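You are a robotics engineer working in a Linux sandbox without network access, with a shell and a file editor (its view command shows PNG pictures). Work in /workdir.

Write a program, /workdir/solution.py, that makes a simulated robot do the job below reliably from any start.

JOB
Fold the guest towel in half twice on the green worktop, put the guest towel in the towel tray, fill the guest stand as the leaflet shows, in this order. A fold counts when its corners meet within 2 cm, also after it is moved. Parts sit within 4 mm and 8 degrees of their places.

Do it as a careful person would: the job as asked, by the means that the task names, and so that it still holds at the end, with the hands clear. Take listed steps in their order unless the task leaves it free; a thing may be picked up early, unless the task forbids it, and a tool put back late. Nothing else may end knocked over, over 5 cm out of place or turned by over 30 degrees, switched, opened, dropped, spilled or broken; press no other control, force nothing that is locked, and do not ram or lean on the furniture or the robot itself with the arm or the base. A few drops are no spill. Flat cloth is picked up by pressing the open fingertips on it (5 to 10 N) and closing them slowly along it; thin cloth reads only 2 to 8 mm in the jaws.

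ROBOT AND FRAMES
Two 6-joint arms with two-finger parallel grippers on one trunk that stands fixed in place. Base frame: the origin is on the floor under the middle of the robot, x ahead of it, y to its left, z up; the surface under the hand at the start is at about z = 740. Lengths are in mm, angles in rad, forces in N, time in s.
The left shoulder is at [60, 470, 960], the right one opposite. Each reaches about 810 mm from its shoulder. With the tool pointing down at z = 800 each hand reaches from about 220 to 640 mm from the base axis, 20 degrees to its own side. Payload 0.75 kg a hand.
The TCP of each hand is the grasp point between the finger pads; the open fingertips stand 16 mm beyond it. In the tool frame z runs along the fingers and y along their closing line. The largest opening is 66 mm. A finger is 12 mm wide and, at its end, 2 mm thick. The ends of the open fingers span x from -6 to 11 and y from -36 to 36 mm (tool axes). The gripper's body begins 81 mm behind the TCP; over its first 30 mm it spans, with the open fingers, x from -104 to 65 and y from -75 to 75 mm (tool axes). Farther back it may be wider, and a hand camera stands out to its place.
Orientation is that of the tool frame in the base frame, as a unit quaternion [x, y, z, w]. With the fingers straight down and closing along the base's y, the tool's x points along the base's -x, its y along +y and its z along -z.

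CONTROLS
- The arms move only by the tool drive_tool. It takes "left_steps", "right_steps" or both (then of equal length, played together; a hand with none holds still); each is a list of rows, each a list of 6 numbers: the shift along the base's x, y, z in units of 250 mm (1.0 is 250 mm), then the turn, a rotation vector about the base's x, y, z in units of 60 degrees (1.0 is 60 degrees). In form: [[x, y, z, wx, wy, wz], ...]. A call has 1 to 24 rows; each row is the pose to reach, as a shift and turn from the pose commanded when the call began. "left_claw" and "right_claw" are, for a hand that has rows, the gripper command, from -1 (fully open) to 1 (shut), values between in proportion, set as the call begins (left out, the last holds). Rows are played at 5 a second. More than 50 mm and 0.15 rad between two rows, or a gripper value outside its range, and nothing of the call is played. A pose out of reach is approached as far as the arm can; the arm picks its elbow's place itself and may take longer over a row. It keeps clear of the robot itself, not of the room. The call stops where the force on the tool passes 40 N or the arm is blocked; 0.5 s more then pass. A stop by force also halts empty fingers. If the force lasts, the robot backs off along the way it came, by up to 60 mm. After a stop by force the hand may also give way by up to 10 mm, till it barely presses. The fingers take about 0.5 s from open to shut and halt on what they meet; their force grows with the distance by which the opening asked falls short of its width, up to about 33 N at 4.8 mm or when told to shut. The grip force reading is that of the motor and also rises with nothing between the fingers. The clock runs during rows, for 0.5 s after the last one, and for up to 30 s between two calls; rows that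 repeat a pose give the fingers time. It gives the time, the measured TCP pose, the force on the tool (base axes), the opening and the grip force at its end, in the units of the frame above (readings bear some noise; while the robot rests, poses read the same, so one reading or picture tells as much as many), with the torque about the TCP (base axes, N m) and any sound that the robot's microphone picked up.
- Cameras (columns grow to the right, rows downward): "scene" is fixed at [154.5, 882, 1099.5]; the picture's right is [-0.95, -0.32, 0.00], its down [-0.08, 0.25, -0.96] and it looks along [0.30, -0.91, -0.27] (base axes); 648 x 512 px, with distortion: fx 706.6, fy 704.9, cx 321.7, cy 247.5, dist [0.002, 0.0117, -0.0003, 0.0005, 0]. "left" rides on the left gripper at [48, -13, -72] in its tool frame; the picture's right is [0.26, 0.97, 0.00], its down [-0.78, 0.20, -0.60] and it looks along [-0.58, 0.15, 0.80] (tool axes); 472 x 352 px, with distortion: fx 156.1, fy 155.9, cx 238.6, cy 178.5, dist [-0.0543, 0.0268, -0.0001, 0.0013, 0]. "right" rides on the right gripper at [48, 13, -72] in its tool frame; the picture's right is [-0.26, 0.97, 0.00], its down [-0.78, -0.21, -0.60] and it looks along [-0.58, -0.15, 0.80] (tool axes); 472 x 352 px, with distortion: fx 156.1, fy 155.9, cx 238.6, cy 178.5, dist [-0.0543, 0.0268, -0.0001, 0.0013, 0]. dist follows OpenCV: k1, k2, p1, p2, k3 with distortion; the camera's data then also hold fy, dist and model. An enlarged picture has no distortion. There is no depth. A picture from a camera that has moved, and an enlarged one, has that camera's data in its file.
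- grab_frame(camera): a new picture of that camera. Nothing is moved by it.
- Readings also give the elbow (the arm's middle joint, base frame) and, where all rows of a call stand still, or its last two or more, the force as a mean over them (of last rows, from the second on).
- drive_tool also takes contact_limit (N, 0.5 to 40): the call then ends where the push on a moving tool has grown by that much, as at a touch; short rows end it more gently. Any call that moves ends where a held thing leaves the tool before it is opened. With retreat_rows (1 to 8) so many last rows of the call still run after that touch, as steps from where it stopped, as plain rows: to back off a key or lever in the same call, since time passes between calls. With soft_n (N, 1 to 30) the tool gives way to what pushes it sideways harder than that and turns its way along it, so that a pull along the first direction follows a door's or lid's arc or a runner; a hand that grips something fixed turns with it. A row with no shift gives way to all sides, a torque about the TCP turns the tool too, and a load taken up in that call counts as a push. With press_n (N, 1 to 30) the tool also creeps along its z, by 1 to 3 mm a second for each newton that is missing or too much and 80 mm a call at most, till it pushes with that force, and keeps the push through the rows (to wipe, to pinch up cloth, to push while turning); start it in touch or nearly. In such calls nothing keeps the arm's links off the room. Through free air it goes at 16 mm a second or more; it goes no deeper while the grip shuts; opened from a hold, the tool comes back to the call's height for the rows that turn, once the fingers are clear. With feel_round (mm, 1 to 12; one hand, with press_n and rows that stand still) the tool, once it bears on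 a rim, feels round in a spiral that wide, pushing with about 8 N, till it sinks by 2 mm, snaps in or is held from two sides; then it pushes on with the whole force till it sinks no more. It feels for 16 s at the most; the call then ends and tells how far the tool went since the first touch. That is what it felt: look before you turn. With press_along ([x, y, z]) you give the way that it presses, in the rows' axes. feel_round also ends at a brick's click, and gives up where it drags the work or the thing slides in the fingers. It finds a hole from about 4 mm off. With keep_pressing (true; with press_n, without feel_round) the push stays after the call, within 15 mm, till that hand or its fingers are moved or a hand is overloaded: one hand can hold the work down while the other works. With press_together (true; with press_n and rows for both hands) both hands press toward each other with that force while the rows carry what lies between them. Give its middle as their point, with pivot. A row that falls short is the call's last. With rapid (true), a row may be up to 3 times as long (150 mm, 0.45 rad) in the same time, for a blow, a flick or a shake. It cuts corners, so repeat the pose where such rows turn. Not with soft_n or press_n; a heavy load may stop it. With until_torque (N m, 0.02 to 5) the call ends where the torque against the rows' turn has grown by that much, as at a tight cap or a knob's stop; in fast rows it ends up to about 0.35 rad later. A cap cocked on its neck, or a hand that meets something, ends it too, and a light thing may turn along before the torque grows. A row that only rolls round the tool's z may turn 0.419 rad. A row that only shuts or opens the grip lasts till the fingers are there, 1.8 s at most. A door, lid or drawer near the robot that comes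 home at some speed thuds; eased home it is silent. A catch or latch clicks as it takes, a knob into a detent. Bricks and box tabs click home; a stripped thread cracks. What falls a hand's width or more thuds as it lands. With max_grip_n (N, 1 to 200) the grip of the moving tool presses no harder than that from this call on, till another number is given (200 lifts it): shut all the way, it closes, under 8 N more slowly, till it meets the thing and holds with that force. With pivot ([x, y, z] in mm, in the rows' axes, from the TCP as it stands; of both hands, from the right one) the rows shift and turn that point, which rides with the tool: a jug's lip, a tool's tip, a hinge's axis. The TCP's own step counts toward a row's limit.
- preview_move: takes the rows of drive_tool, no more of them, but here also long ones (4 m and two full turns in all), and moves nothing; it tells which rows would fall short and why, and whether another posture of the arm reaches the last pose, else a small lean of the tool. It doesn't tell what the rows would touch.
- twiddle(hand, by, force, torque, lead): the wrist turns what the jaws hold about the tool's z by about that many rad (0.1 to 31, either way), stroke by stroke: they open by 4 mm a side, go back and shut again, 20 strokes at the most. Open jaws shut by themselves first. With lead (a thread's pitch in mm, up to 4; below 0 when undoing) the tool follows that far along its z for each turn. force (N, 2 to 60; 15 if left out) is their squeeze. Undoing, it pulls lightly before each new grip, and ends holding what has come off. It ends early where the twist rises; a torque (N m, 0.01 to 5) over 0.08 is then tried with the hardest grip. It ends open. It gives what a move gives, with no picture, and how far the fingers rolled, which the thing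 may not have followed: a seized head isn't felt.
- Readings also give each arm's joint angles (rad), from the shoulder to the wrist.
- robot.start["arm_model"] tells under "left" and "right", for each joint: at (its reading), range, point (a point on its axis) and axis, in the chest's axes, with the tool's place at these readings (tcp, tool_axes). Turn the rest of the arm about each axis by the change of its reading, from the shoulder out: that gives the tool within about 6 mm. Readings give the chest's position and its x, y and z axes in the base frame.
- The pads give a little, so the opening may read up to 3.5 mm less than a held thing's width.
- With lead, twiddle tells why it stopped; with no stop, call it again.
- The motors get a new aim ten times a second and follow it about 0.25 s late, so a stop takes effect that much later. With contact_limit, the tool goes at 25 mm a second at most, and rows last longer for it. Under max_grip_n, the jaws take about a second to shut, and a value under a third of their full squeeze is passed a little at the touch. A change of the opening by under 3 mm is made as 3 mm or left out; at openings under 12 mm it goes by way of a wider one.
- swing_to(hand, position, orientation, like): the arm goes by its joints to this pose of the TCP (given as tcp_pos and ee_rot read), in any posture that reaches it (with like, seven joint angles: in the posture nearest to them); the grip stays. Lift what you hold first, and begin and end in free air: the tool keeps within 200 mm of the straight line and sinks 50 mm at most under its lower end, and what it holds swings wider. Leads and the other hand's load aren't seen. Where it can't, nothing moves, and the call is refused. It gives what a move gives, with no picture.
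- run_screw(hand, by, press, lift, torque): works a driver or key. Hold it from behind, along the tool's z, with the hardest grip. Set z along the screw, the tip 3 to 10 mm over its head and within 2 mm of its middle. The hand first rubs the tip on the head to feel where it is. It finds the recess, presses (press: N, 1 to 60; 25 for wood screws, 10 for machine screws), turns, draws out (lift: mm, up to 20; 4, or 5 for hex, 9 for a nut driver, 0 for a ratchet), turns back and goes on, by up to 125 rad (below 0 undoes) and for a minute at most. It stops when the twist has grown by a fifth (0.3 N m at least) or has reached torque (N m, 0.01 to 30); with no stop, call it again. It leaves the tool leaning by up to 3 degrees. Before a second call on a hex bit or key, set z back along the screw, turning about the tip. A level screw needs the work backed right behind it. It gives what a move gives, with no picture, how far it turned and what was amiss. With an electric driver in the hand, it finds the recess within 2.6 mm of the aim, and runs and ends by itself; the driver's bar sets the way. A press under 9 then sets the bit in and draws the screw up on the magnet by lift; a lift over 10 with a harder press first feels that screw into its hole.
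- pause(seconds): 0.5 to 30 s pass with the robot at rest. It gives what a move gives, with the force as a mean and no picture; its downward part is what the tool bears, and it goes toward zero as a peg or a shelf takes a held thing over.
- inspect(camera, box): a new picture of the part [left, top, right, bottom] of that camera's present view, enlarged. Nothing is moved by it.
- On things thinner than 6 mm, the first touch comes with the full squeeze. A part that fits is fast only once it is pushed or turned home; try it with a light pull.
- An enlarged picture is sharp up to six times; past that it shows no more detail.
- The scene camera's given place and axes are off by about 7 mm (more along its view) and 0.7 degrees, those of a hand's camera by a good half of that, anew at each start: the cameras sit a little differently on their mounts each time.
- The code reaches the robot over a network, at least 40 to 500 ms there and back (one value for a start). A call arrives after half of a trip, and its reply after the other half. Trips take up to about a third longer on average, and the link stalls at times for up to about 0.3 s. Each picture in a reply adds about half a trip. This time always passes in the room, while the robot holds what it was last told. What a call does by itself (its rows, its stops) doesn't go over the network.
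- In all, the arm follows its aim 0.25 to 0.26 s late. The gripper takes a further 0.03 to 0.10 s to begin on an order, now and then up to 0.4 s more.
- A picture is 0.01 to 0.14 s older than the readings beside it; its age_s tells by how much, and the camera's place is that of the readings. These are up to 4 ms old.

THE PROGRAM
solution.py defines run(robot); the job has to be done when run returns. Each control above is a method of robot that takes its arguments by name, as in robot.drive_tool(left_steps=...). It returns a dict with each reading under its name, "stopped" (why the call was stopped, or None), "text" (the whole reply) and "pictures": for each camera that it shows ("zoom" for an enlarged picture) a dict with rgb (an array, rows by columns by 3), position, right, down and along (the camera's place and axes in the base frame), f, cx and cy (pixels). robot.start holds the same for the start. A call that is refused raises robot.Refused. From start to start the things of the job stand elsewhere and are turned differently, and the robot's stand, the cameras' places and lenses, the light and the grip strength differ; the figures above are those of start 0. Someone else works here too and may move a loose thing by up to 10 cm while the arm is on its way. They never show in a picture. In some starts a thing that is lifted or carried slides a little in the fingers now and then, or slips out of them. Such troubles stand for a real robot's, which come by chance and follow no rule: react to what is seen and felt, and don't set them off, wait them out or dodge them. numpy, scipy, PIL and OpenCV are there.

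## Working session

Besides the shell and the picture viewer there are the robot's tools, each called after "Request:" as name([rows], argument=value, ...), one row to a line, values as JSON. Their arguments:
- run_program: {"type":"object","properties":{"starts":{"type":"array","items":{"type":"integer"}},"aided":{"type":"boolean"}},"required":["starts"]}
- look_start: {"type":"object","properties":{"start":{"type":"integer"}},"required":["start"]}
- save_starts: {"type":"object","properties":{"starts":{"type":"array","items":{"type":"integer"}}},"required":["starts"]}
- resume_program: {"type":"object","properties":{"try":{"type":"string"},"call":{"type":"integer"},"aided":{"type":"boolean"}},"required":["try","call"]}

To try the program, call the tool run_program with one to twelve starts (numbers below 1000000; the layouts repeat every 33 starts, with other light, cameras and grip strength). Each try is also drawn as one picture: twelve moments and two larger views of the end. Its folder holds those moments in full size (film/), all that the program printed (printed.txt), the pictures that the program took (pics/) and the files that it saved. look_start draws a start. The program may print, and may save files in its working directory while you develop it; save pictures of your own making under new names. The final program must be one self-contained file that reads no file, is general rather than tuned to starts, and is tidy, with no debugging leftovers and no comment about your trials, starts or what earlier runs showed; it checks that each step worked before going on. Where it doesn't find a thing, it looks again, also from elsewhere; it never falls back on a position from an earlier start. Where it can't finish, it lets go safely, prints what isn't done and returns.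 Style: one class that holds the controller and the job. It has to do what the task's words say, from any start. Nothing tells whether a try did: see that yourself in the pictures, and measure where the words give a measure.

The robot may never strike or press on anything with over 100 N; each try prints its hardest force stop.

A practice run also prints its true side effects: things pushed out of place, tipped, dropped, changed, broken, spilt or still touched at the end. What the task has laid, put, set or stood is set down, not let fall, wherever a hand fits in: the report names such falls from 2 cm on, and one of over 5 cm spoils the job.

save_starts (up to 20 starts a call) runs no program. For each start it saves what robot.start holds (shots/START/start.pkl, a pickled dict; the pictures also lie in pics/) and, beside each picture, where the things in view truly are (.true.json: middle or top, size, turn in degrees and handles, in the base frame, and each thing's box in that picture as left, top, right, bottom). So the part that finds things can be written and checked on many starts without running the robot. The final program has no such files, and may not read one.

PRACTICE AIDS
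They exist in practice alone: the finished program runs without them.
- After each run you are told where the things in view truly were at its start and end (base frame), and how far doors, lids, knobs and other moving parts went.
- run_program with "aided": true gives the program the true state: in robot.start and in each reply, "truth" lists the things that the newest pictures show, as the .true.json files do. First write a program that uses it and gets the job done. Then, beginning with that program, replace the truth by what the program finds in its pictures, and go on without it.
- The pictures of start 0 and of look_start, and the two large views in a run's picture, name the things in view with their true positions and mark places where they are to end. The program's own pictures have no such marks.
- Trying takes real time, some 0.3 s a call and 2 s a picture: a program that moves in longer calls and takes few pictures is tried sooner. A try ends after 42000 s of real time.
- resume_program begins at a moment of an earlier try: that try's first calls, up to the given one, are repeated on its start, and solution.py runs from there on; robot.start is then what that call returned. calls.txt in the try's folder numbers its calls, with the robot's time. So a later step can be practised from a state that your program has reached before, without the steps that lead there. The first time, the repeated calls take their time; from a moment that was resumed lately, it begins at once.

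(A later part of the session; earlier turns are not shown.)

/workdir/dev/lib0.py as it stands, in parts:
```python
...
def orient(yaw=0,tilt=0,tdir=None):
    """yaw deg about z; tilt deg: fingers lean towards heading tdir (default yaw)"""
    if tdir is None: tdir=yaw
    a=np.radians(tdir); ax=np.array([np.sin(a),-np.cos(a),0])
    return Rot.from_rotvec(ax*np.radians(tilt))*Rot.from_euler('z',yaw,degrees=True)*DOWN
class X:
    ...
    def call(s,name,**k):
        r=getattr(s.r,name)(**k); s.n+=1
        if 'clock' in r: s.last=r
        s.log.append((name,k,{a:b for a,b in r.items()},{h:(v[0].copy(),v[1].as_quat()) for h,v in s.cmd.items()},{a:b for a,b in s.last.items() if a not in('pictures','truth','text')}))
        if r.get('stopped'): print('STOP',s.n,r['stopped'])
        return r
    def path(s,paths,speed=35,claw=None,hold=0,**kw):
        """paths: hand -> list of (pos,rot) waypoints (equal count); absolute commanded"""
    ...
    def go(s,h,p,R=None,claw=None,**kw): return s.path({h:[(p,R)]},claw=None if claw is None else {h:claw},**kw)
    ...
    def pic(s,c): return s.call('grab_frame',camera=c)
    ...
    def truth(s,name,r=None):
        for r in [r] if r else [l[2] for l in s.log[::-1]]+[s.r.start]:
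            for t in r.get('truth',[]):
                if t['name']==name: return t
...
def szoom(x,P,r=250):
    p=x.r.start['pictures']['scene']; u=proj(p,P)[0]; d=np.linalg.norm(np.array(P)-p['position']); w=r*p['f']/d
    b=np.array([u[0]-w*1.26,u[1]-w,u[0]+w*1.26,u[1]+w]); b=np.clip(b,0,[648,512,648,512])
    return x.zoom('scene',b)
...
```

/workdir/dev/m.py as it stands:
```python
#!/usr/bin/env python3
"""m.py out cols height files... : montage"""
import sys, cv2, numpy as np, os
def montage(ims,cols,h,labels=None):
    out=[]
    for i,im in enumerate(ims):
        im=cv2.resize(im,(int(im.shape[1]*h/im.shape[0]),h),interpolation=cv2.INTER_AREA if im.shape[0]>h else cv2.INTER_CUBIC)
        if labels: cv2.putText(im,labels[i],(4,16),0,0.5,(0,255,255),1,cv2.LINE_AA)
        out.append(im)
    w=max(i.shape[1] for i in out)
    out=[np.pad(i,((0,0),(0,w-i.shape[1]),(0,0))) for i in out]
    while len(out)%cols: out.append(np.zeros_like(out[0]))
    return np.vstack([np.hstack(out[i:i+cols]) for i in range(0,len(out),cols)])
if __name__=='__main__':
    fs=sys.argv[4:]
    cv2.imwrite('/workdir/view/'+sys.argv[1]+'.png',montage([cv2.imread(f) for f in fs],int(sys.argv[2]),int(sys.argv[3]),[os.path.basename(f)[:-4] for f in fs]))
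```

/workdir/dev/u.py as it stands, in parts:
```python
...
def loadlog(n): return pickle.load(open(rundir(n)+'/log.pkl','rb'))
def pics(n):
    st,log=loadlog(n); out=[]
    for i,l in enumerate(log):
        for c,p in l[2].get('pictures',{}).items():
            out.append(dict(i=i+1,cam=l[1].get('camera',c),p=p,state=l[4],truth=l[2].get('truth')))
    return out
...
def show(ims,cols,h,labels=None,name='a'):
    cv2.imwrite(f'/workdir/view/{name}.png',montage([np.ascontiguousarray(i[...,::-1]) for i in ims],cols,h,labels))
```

View /workdir/view/a.png

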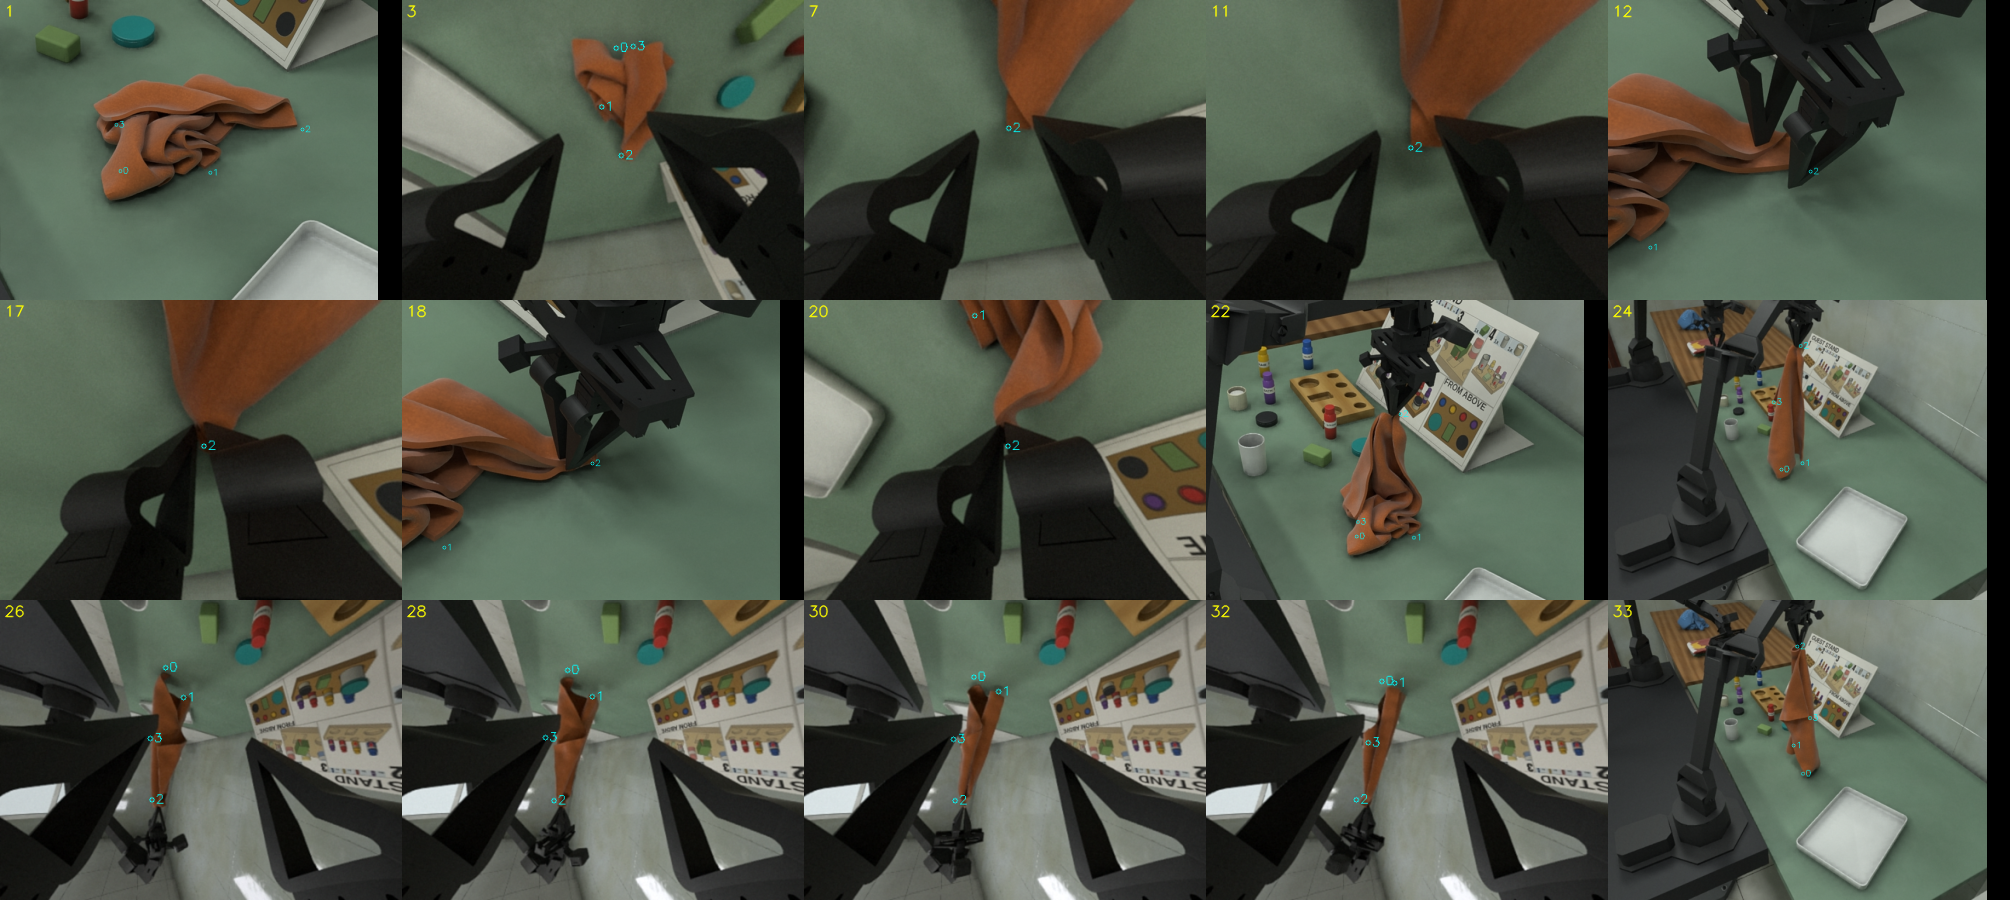

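```bash
cd /workdir/dev; cat > kin.py <<'E'
from u import *
IDX=[0,1,3,4,5,6]
class Arm:
    def __init__(s,m,chest=np.array([0,0,960.])):
        s.at=np.array(m['at'])[IDX]; s.pt=np.array(m['point'])[IDX]+chest; a=np.array(m['axis'])[IDX]; s.ax=a/np.linalg.norm(a,axis=1)[:,None]
        s.tcp=np.array(m['tcp'])+chest; s.R=Rot.from_matrix(np.array(m['tool_axes']).T).as_matrix(); s.rng=np.array(m['range'])[IDX]
    def fk(s,q,full=False):
        R=np.eye(3); t=np.zeros(3); A=[];P=[]
        for i in range(6):
            A.append(R@s.ax[i]); P.append(R@s.pt[i]+t)
            Ri=cv2.Rodrigues(s.ax[i]*(q[i]-s.at[i]))[0]
            t=t+R@(s.pt[i]-Ri@s.pt[i]); R=R@Ri
        p=R@s.tcp+t; A=np.array(A);P=np.array(P)
        if full: return p,R@s.R,np.vstack([np.cross(A,p-P).T,A.T]),A,P
        return p,R@s.R
    def ik(s,p,R,q):
        q=np.array(q,float)
        for i in range(30):
            p0,R0,J,_,_=s.fk(q,True); e=np.r_[p-p0,cv2.Rodrigues(R@R0.T)[0].ravel()]
            d=np.linalg.solve(J,e); q+=d*min(1,0.3/max(1e-9,np.abs(d).max()))
            if np.abs(d).max()<1e-6: break
        return q
def Q(st,h): return np.array(st[h+'_joint angles'])[IDX]
E
python3 - <<'E'
from kin import *
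np.set_printoptions(precision=1)
for run in (4,5):
  st,log=loadlog(run)
  for h in('left','right'):
    A=Arm(st['arm_model'][h]); qp=Q(st,h); qcp=qp
    print(h,'fk err',A.fk(qp)[0]-st[h+'_tcp_pos'],np.degrees(Rot.from_matrix(A.fk(qp)[1]@Rot.from_quat(st[h+'_ee_rot']).as_matrix().T).as_rotvec()))
    for i,l in enumerate(log):
        if l[0]!='drive_tool' or h+'_steps' not in l[1]: continue
        r=l[2]; q0=Q(r,h); p=np.array(r[h+'_tcp_pos']); R=Rot.from_quat(r[h+'_ee_rot']).as_matrix()
        q=A.ik(p,R,q0); qc=A.ik(l[3][h][0],Rot.from_quat(l[3][h][1]).as_matrix(),q)
        J=A.fk(q,True)[2].copy(); J[:3]/=1000
        tau=J.T@np.r_[r[h+'_contact_force'],r[h+'_wrist_torque']]
        print(i+1,'dq',np.round((q-qp)*1e3).astype(int),'q-qc',np.round((q-qc)*1e3).astype(int),'tau',np.round(tau,1),np.round(tau[3:],2).tolist(),'r',int(np.hypot(*(A.fk(q,True)[4][4]-A.pt[1])[:2])),'fkerr %.1f'%np.linalg.norm(A.fk(q0)[0]-p))
        qp=q
E
```

```text
left fk err [-0.1 -0.   0.5] [-0. -0.  0.]
2 dq [-283 -278  700    8 -416 -282] q-qc [-4 17 -4  7  5 -3] tau [ 0.1 -0.1 -4.1  0.  -2.6  0. ] [0.03, -2.58, 0.03] r 386 fkerr 0.2
4 dq [-154  294 -118    2 -196 -156] q-qc [ -2 -24  22   9   1  -4] tau [ 0.1  0.6  3.9 -0.   2.8  0. ] [-0.02, 2.79, 0.01] r 452 fkerr 0.6
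6 dq [  -4  328 -493    1  164   -4] q-qc [ -4 -28  40  11 -14  -7] tau [0.5 1.8 5.1 0.1 3.6 0. ] [0.1, 3.59, 0.01] r 538 fkerr 0.4
8 dq [-167 -143  315    6 -126 -866] q-qc [ -6  26   0  18  17 -10] tau [-0.4  0.2 -3.6 -0.1 -2.8  0. ] [-0.13, -2.75, 0.02] r 495 fkerr 0.6
10 dq [ 228  -10  -79  -19   61 1631] q-qc [-1 -5 28 -2 -7  2] tau [ 0.1  2.2  3.4  0.1  1.5 -0. ] [0.11, 1.52, -0.0] r 501 fkerr 0.4
12 dq [   -7     0   -30    23    36 -2104] q-qc [-9 -6 -2 22 28 -9] tau [-0.1  1.9  5.2 -0.2  3.2 -0. ] [-0.17, 3.17, -0.0] r 503 fkerr 0.5
14 dq [ 204  128 -225  -14   75 1597] q-qc [ -7 -22  29   7 -10 -11] tau [-0.4  1.7  4.9 -0.3  3.5 -0.1] [-0.29, 3.55, -0.06] r 535 fkerr 0.7
16 dq [ 11   1   0 -18  -5 707] q-qc [  4 -21  29 -11 -14  -1] tau [ 0.2 -0.9 -0.2  0.1  0.4 -0. ] [0.09, 0.38, -0.04] r 536 fkerr 0.5
18 dq [ -516  -696  1098    32  -365 -1916] q-qc [-15   7 -10  22  32 -24] tau [ 0.3  0.1 -3.4  0.2 -2.   0. ] [0.21, -1.99, 0.03] r 316 fkerr 0.1
20 dq [  206   881 -1711   263  1085  1014] q-qc [-10  -9   0   4 -55 -23] tau [ 1.2  3.2  3.2 -0.2  0.8  0. ] [-0.19, 0.8, 0.02] r 559 fkerr 0.4
22 dq [  293  -374  1084  -719 -1213   391] q-qc [ -4  -3  70 -23 -38  -4] tau [ 1.   0.3 -4.2 -0.3 -2.9  0. ] [-0.28, -2.87, 0.02] r 471 fkerr 0.5
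24 dq [ -736  -279   343   475   187 -2196] q-qc [-37  -4  34  42   3 -76] tau [0.3 1.9 2.8 0.2 0.8 0.1] [0.21, 0.82, 0.06] r 390 fkerr 0.3
26 dq [ 475  144 -252  -39   62 1708] q-qc [-15 -45  72   1 -40 -42] tau [-0.1  0.7  4.   0.   2.3  0. ] [0.01, 2.33, 0.01] r 443 fkerr 0.5
28 dq [-572 -680  338    9  358 -572] q-qc [-31  -8  15  10  -3 -58] tau [ 0.2  1.3  0.5  0.1 -0.9  0. ] [0.11, -0.91, 0.02] r 268 fkerr 0.3
right fk err [0.2 0.3 0.7] [-0. -0.  0.]
1 dq [-666 -520  416   11  101 -668] q-qc [ -1  22 -23   9  11  -4] tau [ 0.3 -0.5 -4.   0.1 -2.5  0. ] [0.1, -2.52, 0.01] r 277 fkerr 0.5
29 dq [ 711  346 -219   -4 -138  715] q-qc [ -2 -14   9   4   4  -1] tau [-0.4  1.   4.4 -0.   2.8  0.1] [-0.04, 2.79, 0.05] r 377 fkerr 0.4
31 dq [  43  486 -387    6  -94 -653] q-qc [ -2 -13  18  11  -2   2] tau [-0.5  1.2  4.4 -0.1  3.1  0. ] [-0.11, 3.11, 0.0] r 499 fkerr 0.3
33 dq [  63  157 -277  -15  118  756] q-qc [-1 -7  9 -4 -1 -2] tau [-0.4  2.3  6.  -0.2  4.2 -0. ] [-0.24, 4.21, -0.02] r 539 fkerr 0.3
35 dq [ -135    -2     2    18    14 -1529] q-qc [ -5   4 -11  15  22  -5] tau [ 0.3  2.5  6.1 -0.   4.2  0. ] [-0.0, 4.2, 0.02] r 538 fkerr 0.6
37 dq [-207  -54  155    2  -70  133] q-qc [ -3  37 -13  17  21 -12] tau [-0.1 -1.3 -5.8  0.1 -4.2 -0. ] [0.05, -4.19, -0.02] r 522 fkerr 0.3
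39 dq [ 337  277 -837   51  807  681] q-qc [ -51    5    0  -27  -51 -106] tau [-0.   0.9  1.6 -0.1  1.9  0.1] [-0.12, 1.89, 0.07] r 563 fkerr 0.2
41 dq [ -115  -365  1125   -49 -1502  -247] q-qc [ -60   27   74   45 -115 -132] tau [ 0.6  0.  -4.6  0.1 -2.8 -0. ] [0.08, -2.8, -0.05] r 483 fkerr 0.2
43 dq [ -1  -6 -84 -17 512  92] q-qc [ -60   -5  102    2 -123 -111] tau [-0.   1.6  0.8  0.1 -0.3  0. ] [0.07, -0.3, 0.01] r 492 fkerr 0.4
45 dq [ 0  2 -3 -1 11  0] q-qc [ -59   -4   98    1 -112 -111] tau [ 0.2  2.5  2.9  0.   1.  -0. ] [0.0, 0.97, -0.0] r 492 fkerr 0.8
47 dq [-2 -1 -2  5 -1 -4] q-qc [ -61   -5   96    6 -114 -115] tau [ 0.2  3.1  3.9 -0.   1.4 -0. ] [-0.04, 1.44, -0.02] r 493 fkerr 0.7
49 dq [ 1  0  0 -7  1 12] q-qc [ -60   -5   96    0 -113 -103] tau [0.1 3.3 4.1 0.1 1.5 0. ] [0.14, 1.52, 0.0] r 493 fkerr 0.5
51 dq [ -1   0  -1   4  -1 -10] q-qc [ -61   -5   96    4 -114 -113] tau [-0.3  0.5 -1.  -0.2 -0.7 -0. ] [-0.19, -0.73, -0.01] r 493 fkerr 0.6
left fk err [-0.1 -0.   0.5] [-0. -0.  0.]
25 dq [ -372  -334   977   899 -1269 -2247] q-qc [ -9 -11 -11  -2  37   4] tau [ 0.4 -2.  -2.1  0.4 -0.1 -0. ] [0.41, -0.09, -0.02] r 350 fkerr 0.6
right fk err [0.2 0.3 0.7] [-0. -0.  0.]
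2 dq [-323  -28  194    2 -159 -325] q-qc [ 4 14 -7  0 12  2] tau [ 0.3 -0.9 -4.3  0.  -2.3 -0. ] [0.01, -2.34, -0.02] r 409 fkerr 0.4
4 dq [-117  621 -548    7  -93 -119] q-qc [ -3 -24  44   7 -20  -8] tau [ 0.5  2.8  5.8  0.   3.6 -0. ] [0.02, 3.61, -0.02] r 541 fkerr 0.6
5 dq [  0  27 -51  -5  21  10] q-qc [ -6 -21  39   8 -20  -5] tau [-0.2  2.3  5.9 -0.   4.  -0. ] [-0.01, 4.01, -0.0] r 547 fkerr 0.4
6 dq [ 2  5 -8  0  9  1] q-qc [ -7 -13  23   9  -9  -2] tau [-0.2  2.2  5.  -0.   3.3  0. ] [-0.04, 3.3, 0.03] r 549 fkerr 0.8
8 dq [  0  39  29   1 -86  -6] q-qc [ -7 -23  26  12 -15  -6] tau [-0.4 -3.1 -2.4 -0.1 -0.5  0. ] [-0.13, -0.5, 0.03] r 546 fkerr 0.2
9 dq [ 3 13 -2 -7  3  6] q-qc [ -4 -21  29   8 -18  -4] tau [ 0.2 -0.7  1.1  0.2  1.   0. ] [0.17, 1.04, 0.02] r 546 fkerr 0.3
10 dq [ 0  0  0  3  3 -1] q-qc [ -2 -19  31   7 -18  -2] tau [ 0.3 -0.6  1.8  0.   1.6 -0. ] [0.02, 1.65, -0.01] r 546 fkerr 0.5
13 dq [-1 11 -3  4 -9 -5] q-qc [ -3  -9  28  11 -27  -7] tau [-0.1 -2.1  3.5  0.1  4.2 -0. ] [0.07, 4.18, -0.04] r 547 fkerr 0.2
14 dq [ 4 -1  1  2 -8  1] q-qc [  1  -9  29  13 -34  -7] tau [ 0.7 -5.6 -1.6  0.4  1.1 -0. ] [0.36, 1.13, -0.04] r 547 fkerr 0.4
15 dq [ 3  1 -3  4 -1  1] q-qc [  4  -8  26  17 -36  -5] tau [ 1.4 -6.7 -3.6  0.6 -0.   0. ] [0.63, -0.04, 0.03] r 547 fkerr 0.8
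16 dq [ 0 -2  0 -2  2  1] q-qc [  3  -9  26  15 -33  -5] tau [ 0.5 -5.3 -1.9  0.5  0.7  0.1] [0.54, 0.71, 0.1] r 547 fkerr 0.7
19 dq [  -2 -215  133   -6  124    3] q-qc [-11  52   0   1 -16 -15] tau [ 0.1 -0.7 -5.1  0.  -4.1 -0.1] [0.03, -4.12, -0.05] r 523 fkerr 0.3
21 dq [ 156 -411  202   -7  206  161] q-qc [-10  32  19  -6 -19  -9] tau [-0.5 -0.5 -4.7 -0.1 -3.6 -0. ] [-0.13, -3.56, -0.01] r 445 fkerr 0.3
23 dq [  30   83 -848    0  745   25] q-qc [ -14 -252  600   -6 -336  -17] tau [ 0.   2.7  4.8  0.1  3.8 -0. ] [0.06, 3.83, -0.05] r 416 fkerr 0.5
27 dq [   1    3   -3   -1   -5 -770] q-qc [ -12 -251  600   -6 -342   -1] tau [ 0.4 -0.8 -0.6  0.1  0.1  0.1] [0.05, 0.06, 0.11] r 417 fkerr 0.4
29 dq [  -3    9  -10    6    7 -794] q-qc [ -15 -247  600    1 -340   -9] tau [ 0.2  1.8  3.1 -0.   2.4  0.1] [-0.01, 2.43, 0.12] r 419 fkerr 0.1
31 dq [  -1   -1    6    1   -5 -784] q-qc [ -16 -245  600    2 -341   -7] tau [ 0.1  1.6  2.8 -0.   2.2  0.1] [-0.01, 2.21, 0.15] r 420 fkerr 0.2
```

```bash
cd /workdir; cat > dev/e3.py <<'E'
def exp(x):
    rng=np.random.default_rng(2)
    x.path({'left':[([250,500,1050],orient(0))],'right':[([300,-450,1050],orient(0))]})
    x.pic('scene')
    c=np.array(x.truth('guest stand')['centre']); szoom(x,c,120)
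    for n in ['cotton pot','guest tumbler','blue miniature','pot lid','tumbler cover','wrapped guest soap']:
        t=x.truth(n)
        if t: szoom(x,t['centre'],60)
    h='left'
    for base,yaw in ((c+[-20,0,130],0),(c+[-170,0,140],-40)):
        x.go(h,base,orient(yaw)); x.pic(h)
        for k in range(24):
            d=rng.normal(size=3)*rng.choice([1.5,3,6,12])
            p=x.cmd[h][0]+d-0.2*(x.cmd[h][0]-base)
            x.go(h,p,orient(yaw),hold=int(rng.choice([0,0,2])))
            if k%3==0: x.call('pause',seconds=0.5)
            if k%4==0: x.pic(h)
E
cat dev/lib0.py dev/e3.py > solution.py
```

```text
(no output)
```

Request:
run_program(starts=[24,0,13], aided=true)

```text
start 24: the program ran to its end; ended at 76 s after 89 calls; force stops 0; side effects: none; picture: runs/006_start24/film.png
truly, at the start (base frame, mm): guest towel middle [485.0, -196.0, 763.0], its own corners [[396.0, -185.0, 743.0], [477.0, -260.0, 743.0], [606.0, -278.0, 743.0], [408.0, -168.0, 787.0]], 24% lying open; green worktop top [614.0, -71.0, 740.0], turned -89.0 degrees; towel tray top [487.0, -430.0, 744.0], turned -108.0 degrees; cotton pot middle [429.0, 185.0, 761.0], turned -58.0 degrees; guest tumbler middle [313.0, 355.0, 776.0], turned 119.0 degrees; wrapped guest soap middle [433.0, 299.0, 754.0], turned -14.0 degrees; blue miniature middle [538.0, 77.0, 777.0], turned -161.0 degrees; yellow miniature middle [528.0, 11.0, 777.0], turned -47.0 degrees; red miniature middle [625.0, 33.0, 777.0], turned -96.0 degrees; purple miniature middle [375.0, -71.0, 777.0], turned 162.0 degrees; pot lid middle [397.0, 422.0, 747.0], turned 167.0 degrees; tumbler cover middle [416.0, 25.0, 747.0], turned -124.0 degrees; towel tray middle [487.0, -430.0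, 752.0], turned -108.0 degrees; guest stand middle [549.0, 273.0, 751.0], turned -89.0 degrees
truly, at the end (base frame, mm): guest towel middle [485.0, -196.0, 763.0], its own corners [[396.0, -185.0, 743.0], [477.0, -260.0, 743.0], [606.0, -278.0, 743.0], [408.0, -168.0, 787.0]], 24% lying open; green worktop top [614.0, -71.0, 740.0], turned -89.0 degrees; towel tray top [487.0, -430.0, 744.0], turned -108.0 degrees; cotton pot middle [429.0, 185.0, 761.0], turned -58.0 degrees; guest tumbler middle [313.0, 355.0, 776.0], turned 119.0 degrees; wrapped guest soap middle [433.0, 299.0, 754.0], turned -14.0 degrees; blue miniature middle [538.0, 77.0, 777.0], turned -161.0 degrees; yellow miniature middle [528.0, 11.0, 777.0], turned -47.0 degrees; red miniature middle [625.0, 33.0, 777.0], turned -96.0 degrees; purple miniature middle [375.0, -71.0, 777.0], turned 162.0 degrees; pot lid middle [397.0, 422.0, 747.0], turned 167.0 degrees; tumbler cover middle [416.0, 25.0, 747.0], turned -124.0 degrees; guest stand middle [549.0, 273.0, 751.0], turned -89.0 degrees; towel tray middle [487.0, -430.0, 752.0], turned -108.0 degrees; leaflet middle [812.0, 166.0, 873.0], turned -73.0 degrees

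start 0: the program ran to its end; ended at 95 s after 89 calls; force stops 0; side effects: none; picture: runs/006_start0/film.png
truly, at the start (base frame, mm): guest towel middle [406.0, -287.0, 763.0], its own corners [[317.0, -277.0, 743.0], [398.0, -348.0, 743.0], [534.0, -352.0, 743.0], [334.0, -262.0, 794.0]], 23% lying open; green worktop top [523.0, -185.0, 740.0], turned -95.0 degrees; towel tray top [449.0, -515.0, 744.0], turned -78.0 degrees; cotton pot middle [439.0, 362.0, 761.0], turned 60.0 degrees; guest tumbler middle [310.0, 209.0, 776.0], turned -147.0 degrees; wrapped guest soap middle [461.0, 6.0, 754.0], turned -21.0 degrees; blue miniature middle [390.0, 217.0, 777.0], turned 98.0 degrees; yellow miniature middle [547.0, 297.0, 777.0], turned 77.0 degrees; red miniature middle [405.0, -116.0, 777.0], turned 121.0 degrees; purple miniature middle [345.0, -40.0, 777.0], turned -80.0 degrees; pot lid middle [336.0, 31.0, 747.0], turned -104.0 degrees; tumbler cover middle [291.0, -111.0, 747.0], turned -107.0 degrees; guest stand middle [492.0, 164.0, 751.0], turned -95.0 degrees; leaflet middle [707.0, 96.0, 873.0], turned -103.0 degrees
truly, at the end (base frame, mm): guest towel middle [406.0, -287.0, 763.0], its own corners [[317.0, -277.0, 743.0], [398.0, -348.0, 743.0], [534.0, -352.0, 743.0], [334.0, -262.0, 794.0]], 23% lying open; green worktop top [523.0, -185.0, 740.0], turned -95.0 degrees; towel tray top [449.0, -515.0, 744.0], turned -78.0 degrees; cotton pot middle [439.0, 362.0, 761.0], turned 60.0 degrees; guest tumbler middle [310.0, 209.0, 776.0], turned -147.0 degrees; wrapped guest soap middle [461.0, 6.0, 754.0], turned -21.0 degrees; blue miniature middle [390.0, 217.0, 777.0], turned 98.0 degrees; yellow miniature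 middle [547.0, 297.0, 777.0], turned 77.0 degrees; red miniature middle [405.0, -116.0, 777.0], turned 121.0 degrees; purple miniature middle [345.0, -40.0, 777.0], turned -80.0 degrees; pot lid middle [336.0, 31.0, 747.0], turned -104.0 degrees; tumbler cover middle [291.0, -111.0, 747.0], turned -107.0 degrees; guest stand middle [492.0, 164.0, 751.0], turned -95.0 degrees; towel tray middle [449.0, -515.0, 752.0], turned -78.0 degrees; leaflet middle [707.0, 96.0, 873.0], turned -103.0 degrees

start 13: the program ran to its end; ended at 116 s after 89 calls; force stops 0; side effects: none; picture: runs/006_start13/film.png
truly, at the start (base frame, mm): guest towel middle [526.0, -65.0, 764.0], its own corners [[439.0, -71.0, 743.0], [530.0, -128.0, 743.0], [669.0, -106.0, 743.0], [451.0, -52.0, 793.0]], 22% lying open; green worktop top [635.0, -13.0, 740.0], turned -84.0 degrees; towel tray top [533.0, -426.0, 744.0], turned -75.0 degrees; cotton pot middle [420.0, 552.0, 761.0], turned 41.0 degrees; guest tumbler middle [337.0, 380.0, 776.0], turned 130.0 degrees; wrapped guest soap middle [498.0, 28.0, 754.0], turned -79.0 degrees; blue miniature middle [501.0, 521.0, 777.0], turned -132.0 degrees; yellow miniature middle [560.0, 64.0, 777.0], turned -8.0 degrees; red miniature middle [433.0, 347.0, 777.0], turned -16.0 degrees; purple miniature middle [347.0, 543.0, 777.0], turned 172.0 degrees; pot lid middle [400.0, 184.0, 747.0], turned 20.0 degrees; tumbler cover middle [352.0, 18.0, 747.0], turned 141.0 degrees; guest stand middle [540.0, 325.0, 751.0], turned -84.0 degrees; leaflet middle [816.0, 192.0, 873.0], turned -93.0 degrees
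truly, at the end (base frame, mm): guest towel middle [526.0, -65.0, 764.0], its own corners [[439.0, -71.0, 743.0], [530.0, -128.0, 743.0], [669.0, -106.0, 743.0], [451.0, -52.0, 793.0]], 22% lying open; towel tray top [533.0, -426.0, 744.0], turned -75.0 degrees; cotton pot middle [420.0, 552.0, 761.0], turned 41.0 degrees; guest tumbler middle [337.0, 380.0, 776.0], turned 130.0 degrees; wrapped guest soap middle [498.0, 28.0, 754.0], turned -79.0 degrees; blue miniature middle [501.0, 521.0, 777.0], turned -132.0 degrees; yellow miniature middle [560.0, 64.0, 777.0], turned -8.0 degrees; red miniature middle [433.0, 347.0, 777.0], turned -16.0 degrees; purple miniature middle [347.0, 543.0, 777.0], turned 172.0 degrees; pot lid middle [400.0, 184.0, 747.0], turned 20.0 degrees; tumbler cover middle [352.0, 18.0, 747.0], turned 141.0 degrees; guest stand middle [540.0, 325.0, 751.0], turned -84.0 degrees; towel tray middle [533.0, -426.0, 752.0], turned -75.0 degrees
```

```bash
ls -l --time-style=full-iso /workdir/runs/*/log.pkl /workdir/runs/*/solution.py
```

```text
-rw-r--r-- 1 agent agent     1046 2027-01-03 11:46:22.531364475 +0000 /workdir/runs/003_start10/solution.py
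-rw-r--r-- 1 agent agent 14686415 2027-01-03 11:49:33.889608222 +0000 /workdir/runs/004_start19/log.pkl
-rw-r--r-- 1 agent agent     4396 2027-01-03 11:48:28.392880363 +0000 /workdir/runs/004_start19/solution.py
-rw-r--r-- 1 agent agent 12606695 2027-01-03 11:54:03.993621135 +0000 /workdir/runs/005_start19/log.pkl
-rw-r--r-- 1 agent agent     5437 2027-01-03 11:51:26.411117700 +0000 /workdir/runs/005_start19/solution.py
-rw-r--r-- 1 agent agent 17353460 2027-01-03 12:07:11.357658776 +0000 /workdir/runs/006_start0/log.pkl
-rw-r--r-- 1 agent agent     5452 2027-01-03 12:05:16.419156677 +0000 /workdir/runs/006_start0/solution.py
-rw-r--r-- 1 agent agent 17348046 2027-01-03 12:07:22.745659320 +0000 /workdir/runs/006_start13/log.pkl
-rw-r--r-- 1 agent agent     5452 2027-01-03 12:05:16.855468177 +0000 /workdir/runs/006_start13/solution.py
-rw-r--r-- 1 agent agent 17353098 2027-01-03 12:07:02.393658347 +0000 /workdir/runs/006_start24/log.pkl
-rw-r--r-- 1 agent agent     5452 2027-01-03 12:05:16.185319738 +0000 /workdir/runs/006_start24/solution.py
```

```bash
cd /workdir/dev; sed -i "s#def rundir(n): .*#def rundir(n):\n    a,_,b=str(n).partition('_')\n    return glob.glob(f'/workdir/runs/{int(a):03d}_start{b or chr(42)}')[0]#" u.py; python3 - <<'E'
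from u import *
P=pics('6_24'); P0=pics('6_0')
ims=[P[1]['p']['rgb']]+[q['p']['rgb'] for q in P0[1:8]]
show(ims,4,390)
E
```

```text
(no output)
```

View /workdir/view/a.png

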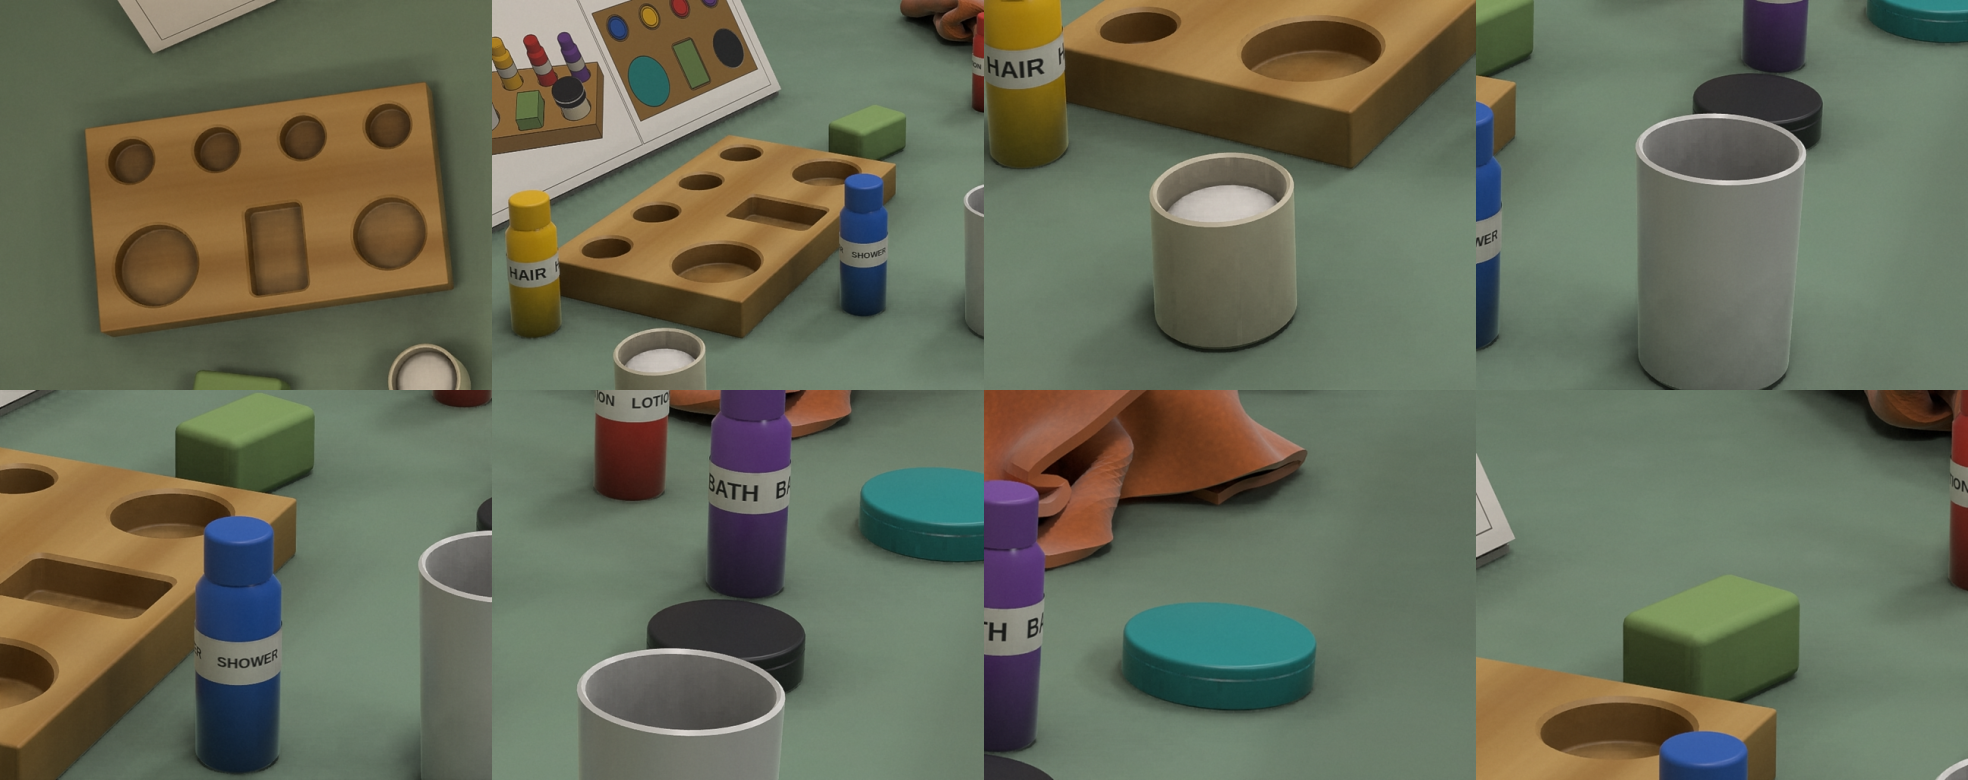

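```bash
cd /workdir/dev; python3 - <<'E'
from u import *
P=pics('6_24'); p=P[1]['p']; im=p['rgb']; s=im.shape[0]/390
src=np.float32([(86,129),(427,82),(448,285),(101,331)])*s
k=4; m=10
dst=np.float32([(m,m),(m+208,m),(m+208,m+126),(m,m+126)])*k
H=cv2.getPerspectiveTransform(src,dst); r=cv2.warpPerspective(im,H,((208+2*m)*k,(126+2*m)*k),flags=cv2.INTER_CUBIC)
r=cv2.convertScaleAbs(r,alpha=1.4)
# u (right) , v (up)
for (u,v,d) in [(-78,40,30),(-26,40,30),(26,40,30),(78,40,30),(-68,-26,54),(71,-26,45)]:
    cv2.circle(r,(int((m+104+u)*k),int((m+63-v)*k)),int(d/2*k),(0,255,255),1)
cv2.rectangle(r,(m*k,m*k),((m+208)*k,(m+126)*k),(0,255,255),1)
for u in range(-100,101,10): cv2.line(r,((m+104+u)*k,0),((m+104+u)*k,15 if u%50 else 30),(255,255,255),1)
for v in range(-60,61,10): cv2.line(r,(0,(m+63-v)*k),(15 if v%50 else 30,(m+63-v)*k),(255,255,255),1)
cv2.imwrite('../view/a.png',r[...,::-1])
E
python3 - <<'E'
from kin import *
import matplotlib
E
python3 - <<'E'
from kin import *
st,log=loadlog('6_24'); h='left'
A=Arm(st['arm_model'][h]); qp=Q(st,h); qcp=qp
for i,l in enumerate(log[:48]):
    if l[0] not in('drive_tool','pause'): continue
    r=l[2]; q0=Q(r,h); p=np.array(r[h+'_tcp_pos']); R=Rot.from_quat(r[h+'_ee_rot']).as_matrix()
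    q=A.ik(p,R,q0); qc=A.ik(l[3][h][0],Rot.from_quat(l[3][h][1]).as_matrix(),q)
    f=lambda v:' '.join('%4d'%a for a in np.round(v*1e3))
    print('%2d'%(i+1),l[0][0],len(l[1].get('left_steps',[])),'dqc',f(qc-qcp),'| dq',f(q-qp),'| q-qc',f(q-qc),'|',np.round(p-l[3][h][0],1))
    qp=q; qcp=qc
E
```

```text
 1 d 11 dqc -1061 -841  785    0   45 -1060 | dq -1065 -835  760   16   66 -1059 | q-qc   -4    6  -25   16   21    0 | [ 1.5 -2.1  6.2]
10 d 12 dqc  554 1173 -860    0 -314  554 | dq  556 1155 -817   -1 -340  547 | q-qc   -2  -12   18   14   -5   -7 | [-3.5 -0.1  0.9]
12 d 1 dqc    2    5   -5    0    0    2 | dq    1    7  -11   -1    3    1 | q-qc   -4  -10   12   13   -2   -8 | [-2.2  0.3  2. ]
13 p 0 dqc    0    0    0    0    0    0 | dq    0    0    0    0    0    0 | q-qc   -4  -10   12   13   -2   -8 | [-2.2  0.3  2. ]
15 d 1 dqc  -41   59  -93    0   34  -41 | dq  -36   58  -88    1   32  -32 | q-qc    1  -11   16   14   -4    1 | [-3.9 -2.   1.2]
16 d 1 dqc   10  -11    7    0    4   10 | dq    6    1   -5    0    4    2 | q-qc   -3    1    5   14   -5   -7 | [-0.8 -0.7 -2. ]
17 d 1 dqc    8  -12   18    0   -6    8 | dq    8   -2   25    0   -6    8 | q-qc   -3   11   11   14   -4   -7 | [-3.5  0.1 -9. ]
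18 p 0 dqc    0    0    0    0    0    0 | dq    0    1   -1    1    2    0 | q-qc   -3   12   11   15   -3   -7 | [-3.7  0.1 -9.3]
19 d 1 dqc    5   -5    7    0   -3    5 | dq    3    0    7    0   -2    3 | q-qc   -5   16   10   15   -2   -9 | [ -3.7   1.2 -11.3]
21 d 3 dqc   -8   21  -52    0   30   -8 | dq   -4    0  -41   -1   28   -2 | q-qc   -1   -5   20   14   -4   -3 | [-4.9 -0.2 -3.5]
22 d 3 dqc    0  -52   54    0   -1    0 | dq   -2  -17   35    1    1   -2 | q-qc   -3   31    1   15   -1   -5 | [ -2.6  -0.2 -16.3]
23 p 0 dqc    0    0    0    0    0    0 | dq    0    0    0    0    0    0 | q-qc   -3   31    1   15   -1   -5 | [ -2.6  -0.2 -16.3]
24 d 3 dqc   17  -16   29    0  -14   17 | dq   11  -18   30   -1  -10   10 | q-qc   -8   29    2   14    2  -12 | [ -2.3   2.6 -15.3]
25 d 1 dqc   -5    9   -8    0   -1   -5 | dq   -1    0    1    0   -1    1 | q-qc   -4   19   11   14    3   -6 | [ -5.    1.3 -13. ]
27 d 1 dqc    0   -1   16    0  -15    0 | dq    0    0    4    1  -13    0 | q-qc   -4   20   -1   15    5   -6 | [ -2.4   0.2 -10.1]
28 p 0 dqc    0    0    0    0    0    0 | dq    0    0    1    0   -1    0 | q-qc   -4   20    0   15    4   -6 | [ -2.5   0.3 -10.4]
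29 d 1 dqc   -8   -2   18    0  -15   -8 | dq   -6    1   12   -1  -11   -6 | q-qc   -2   24   -5   13    8   -4 | [ -2.5  -0.6 -10.6]
30 d 1 dqc    2   -4   11    0   -7    2 | dq    0   -1   19    0  -13    0 | q-qc   -4   27    3   13    2   -6 | [ -3.3   0.9 -14.3]
31 d 1 dqc   -1  -51   70    0  -19   -1 | dq    0  -49   68    0  -19    0 | q-qc   -4   29    1   13    2   -6 | [ -2.9   0.3 -14.4]
32 p 0 dqc    0    0    0    0    0    0 | dq    0   -2    3    0   -1    0 | q-qc   -4   27    4   13    1   -6 | [ -3.4   0.5 -14.4]
34 d 3 dqc  -11    5   -4    0   -1  -11 | dq   -9    0    1    0   -1   -9 | q-qc   -2   22    8   13    1   -4 | [ -4.6   0.3 -13.3]
35 d 1 dqc   -1   34  -51    0   17   -1 | dq   -2    0  -43    1   13   -2 | q-qc   -3  -11   16   14   -3   -5 | [-3.3  0.   1.1]
36 d 1 dqc    6    8   -9    0    1    6 | dq    0    9  -13    0    4    0 | q-qc   -9  -10   12   14   -1  -11 | [-1.8  2.5  1.5]
37 p 0 dqc    0    0    0    0    0    0 | dq    0    0    0    0    0    0 | q-qc   -9  -10   12   14   -1  -11 | [-1.8  2.5  1.5]
38 d 1 dqc   14   34  -26    0   -8   14 | dq   15   28  -20    0   -4   13 | q-qc   -7  -16   18   14    3  -12 | [-3.8  2.8  2.9]
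40 d 3 dqc  -10   26 -114    0   88  -10 | dq   -6   33 -127    0   89   -3 | q-qc   -4   -9    5   14    4   -5 | [-1.9  0.   2.9]
41 d 3 dqc    2  -30   64    0  -34    2 | dq    0    2   54    0  -30    0 | q-qc   -6   23   -5   13    9   -7 | [ -1.8   1.1 -10.6]
42 p 0 dqc    0    0    0    0    0    0 | dq    0    0    0    0    0    0 | q-qc   -6   23   -5   13    9   -7 | [ -1.8   1.1 -10.6]
43 d 1 dqc    0  -13   28    0  -15    0 | dq    0   -5   29    0  -18    0 | q-qc   -6   31   -3   14    6   -7 | [ -2.3   1.1 -15.1]
44 d 1 dqc    6   -3    6    0   -3    6 | dq    4   -7   14    0   -6    2 | q-qc   -8   27    4   14    3  -12 | [ -3.    2.6 -14.8]
46 d 1 dqc    7   -9   40    0  -32    7 | dq    6   -6   37    0  -31    5 | q-qc   -9   29    1   14    3  -14 | [ -2.4   3.1 -15. ]
47 p 0 dqc    0    0    0    0    0    0 | dq    1   -3    5    0   -2    1 | q-qc   -9   26    6   14    1  -13 | [ -3.2   3.1 -14.9]
48 d 1 dqc   -8   11  -10    0   -1   -8 | dq   -1    0    1    0   -1    1 | q-qc   -2   15   16   14    2   -4 | [ -6.6   0.8 -12.2]Traceback (most recent call last):
  File "<stdin>", line 2, in <module>
ModuleNotFoundError: No module named 'matplotlib'
```

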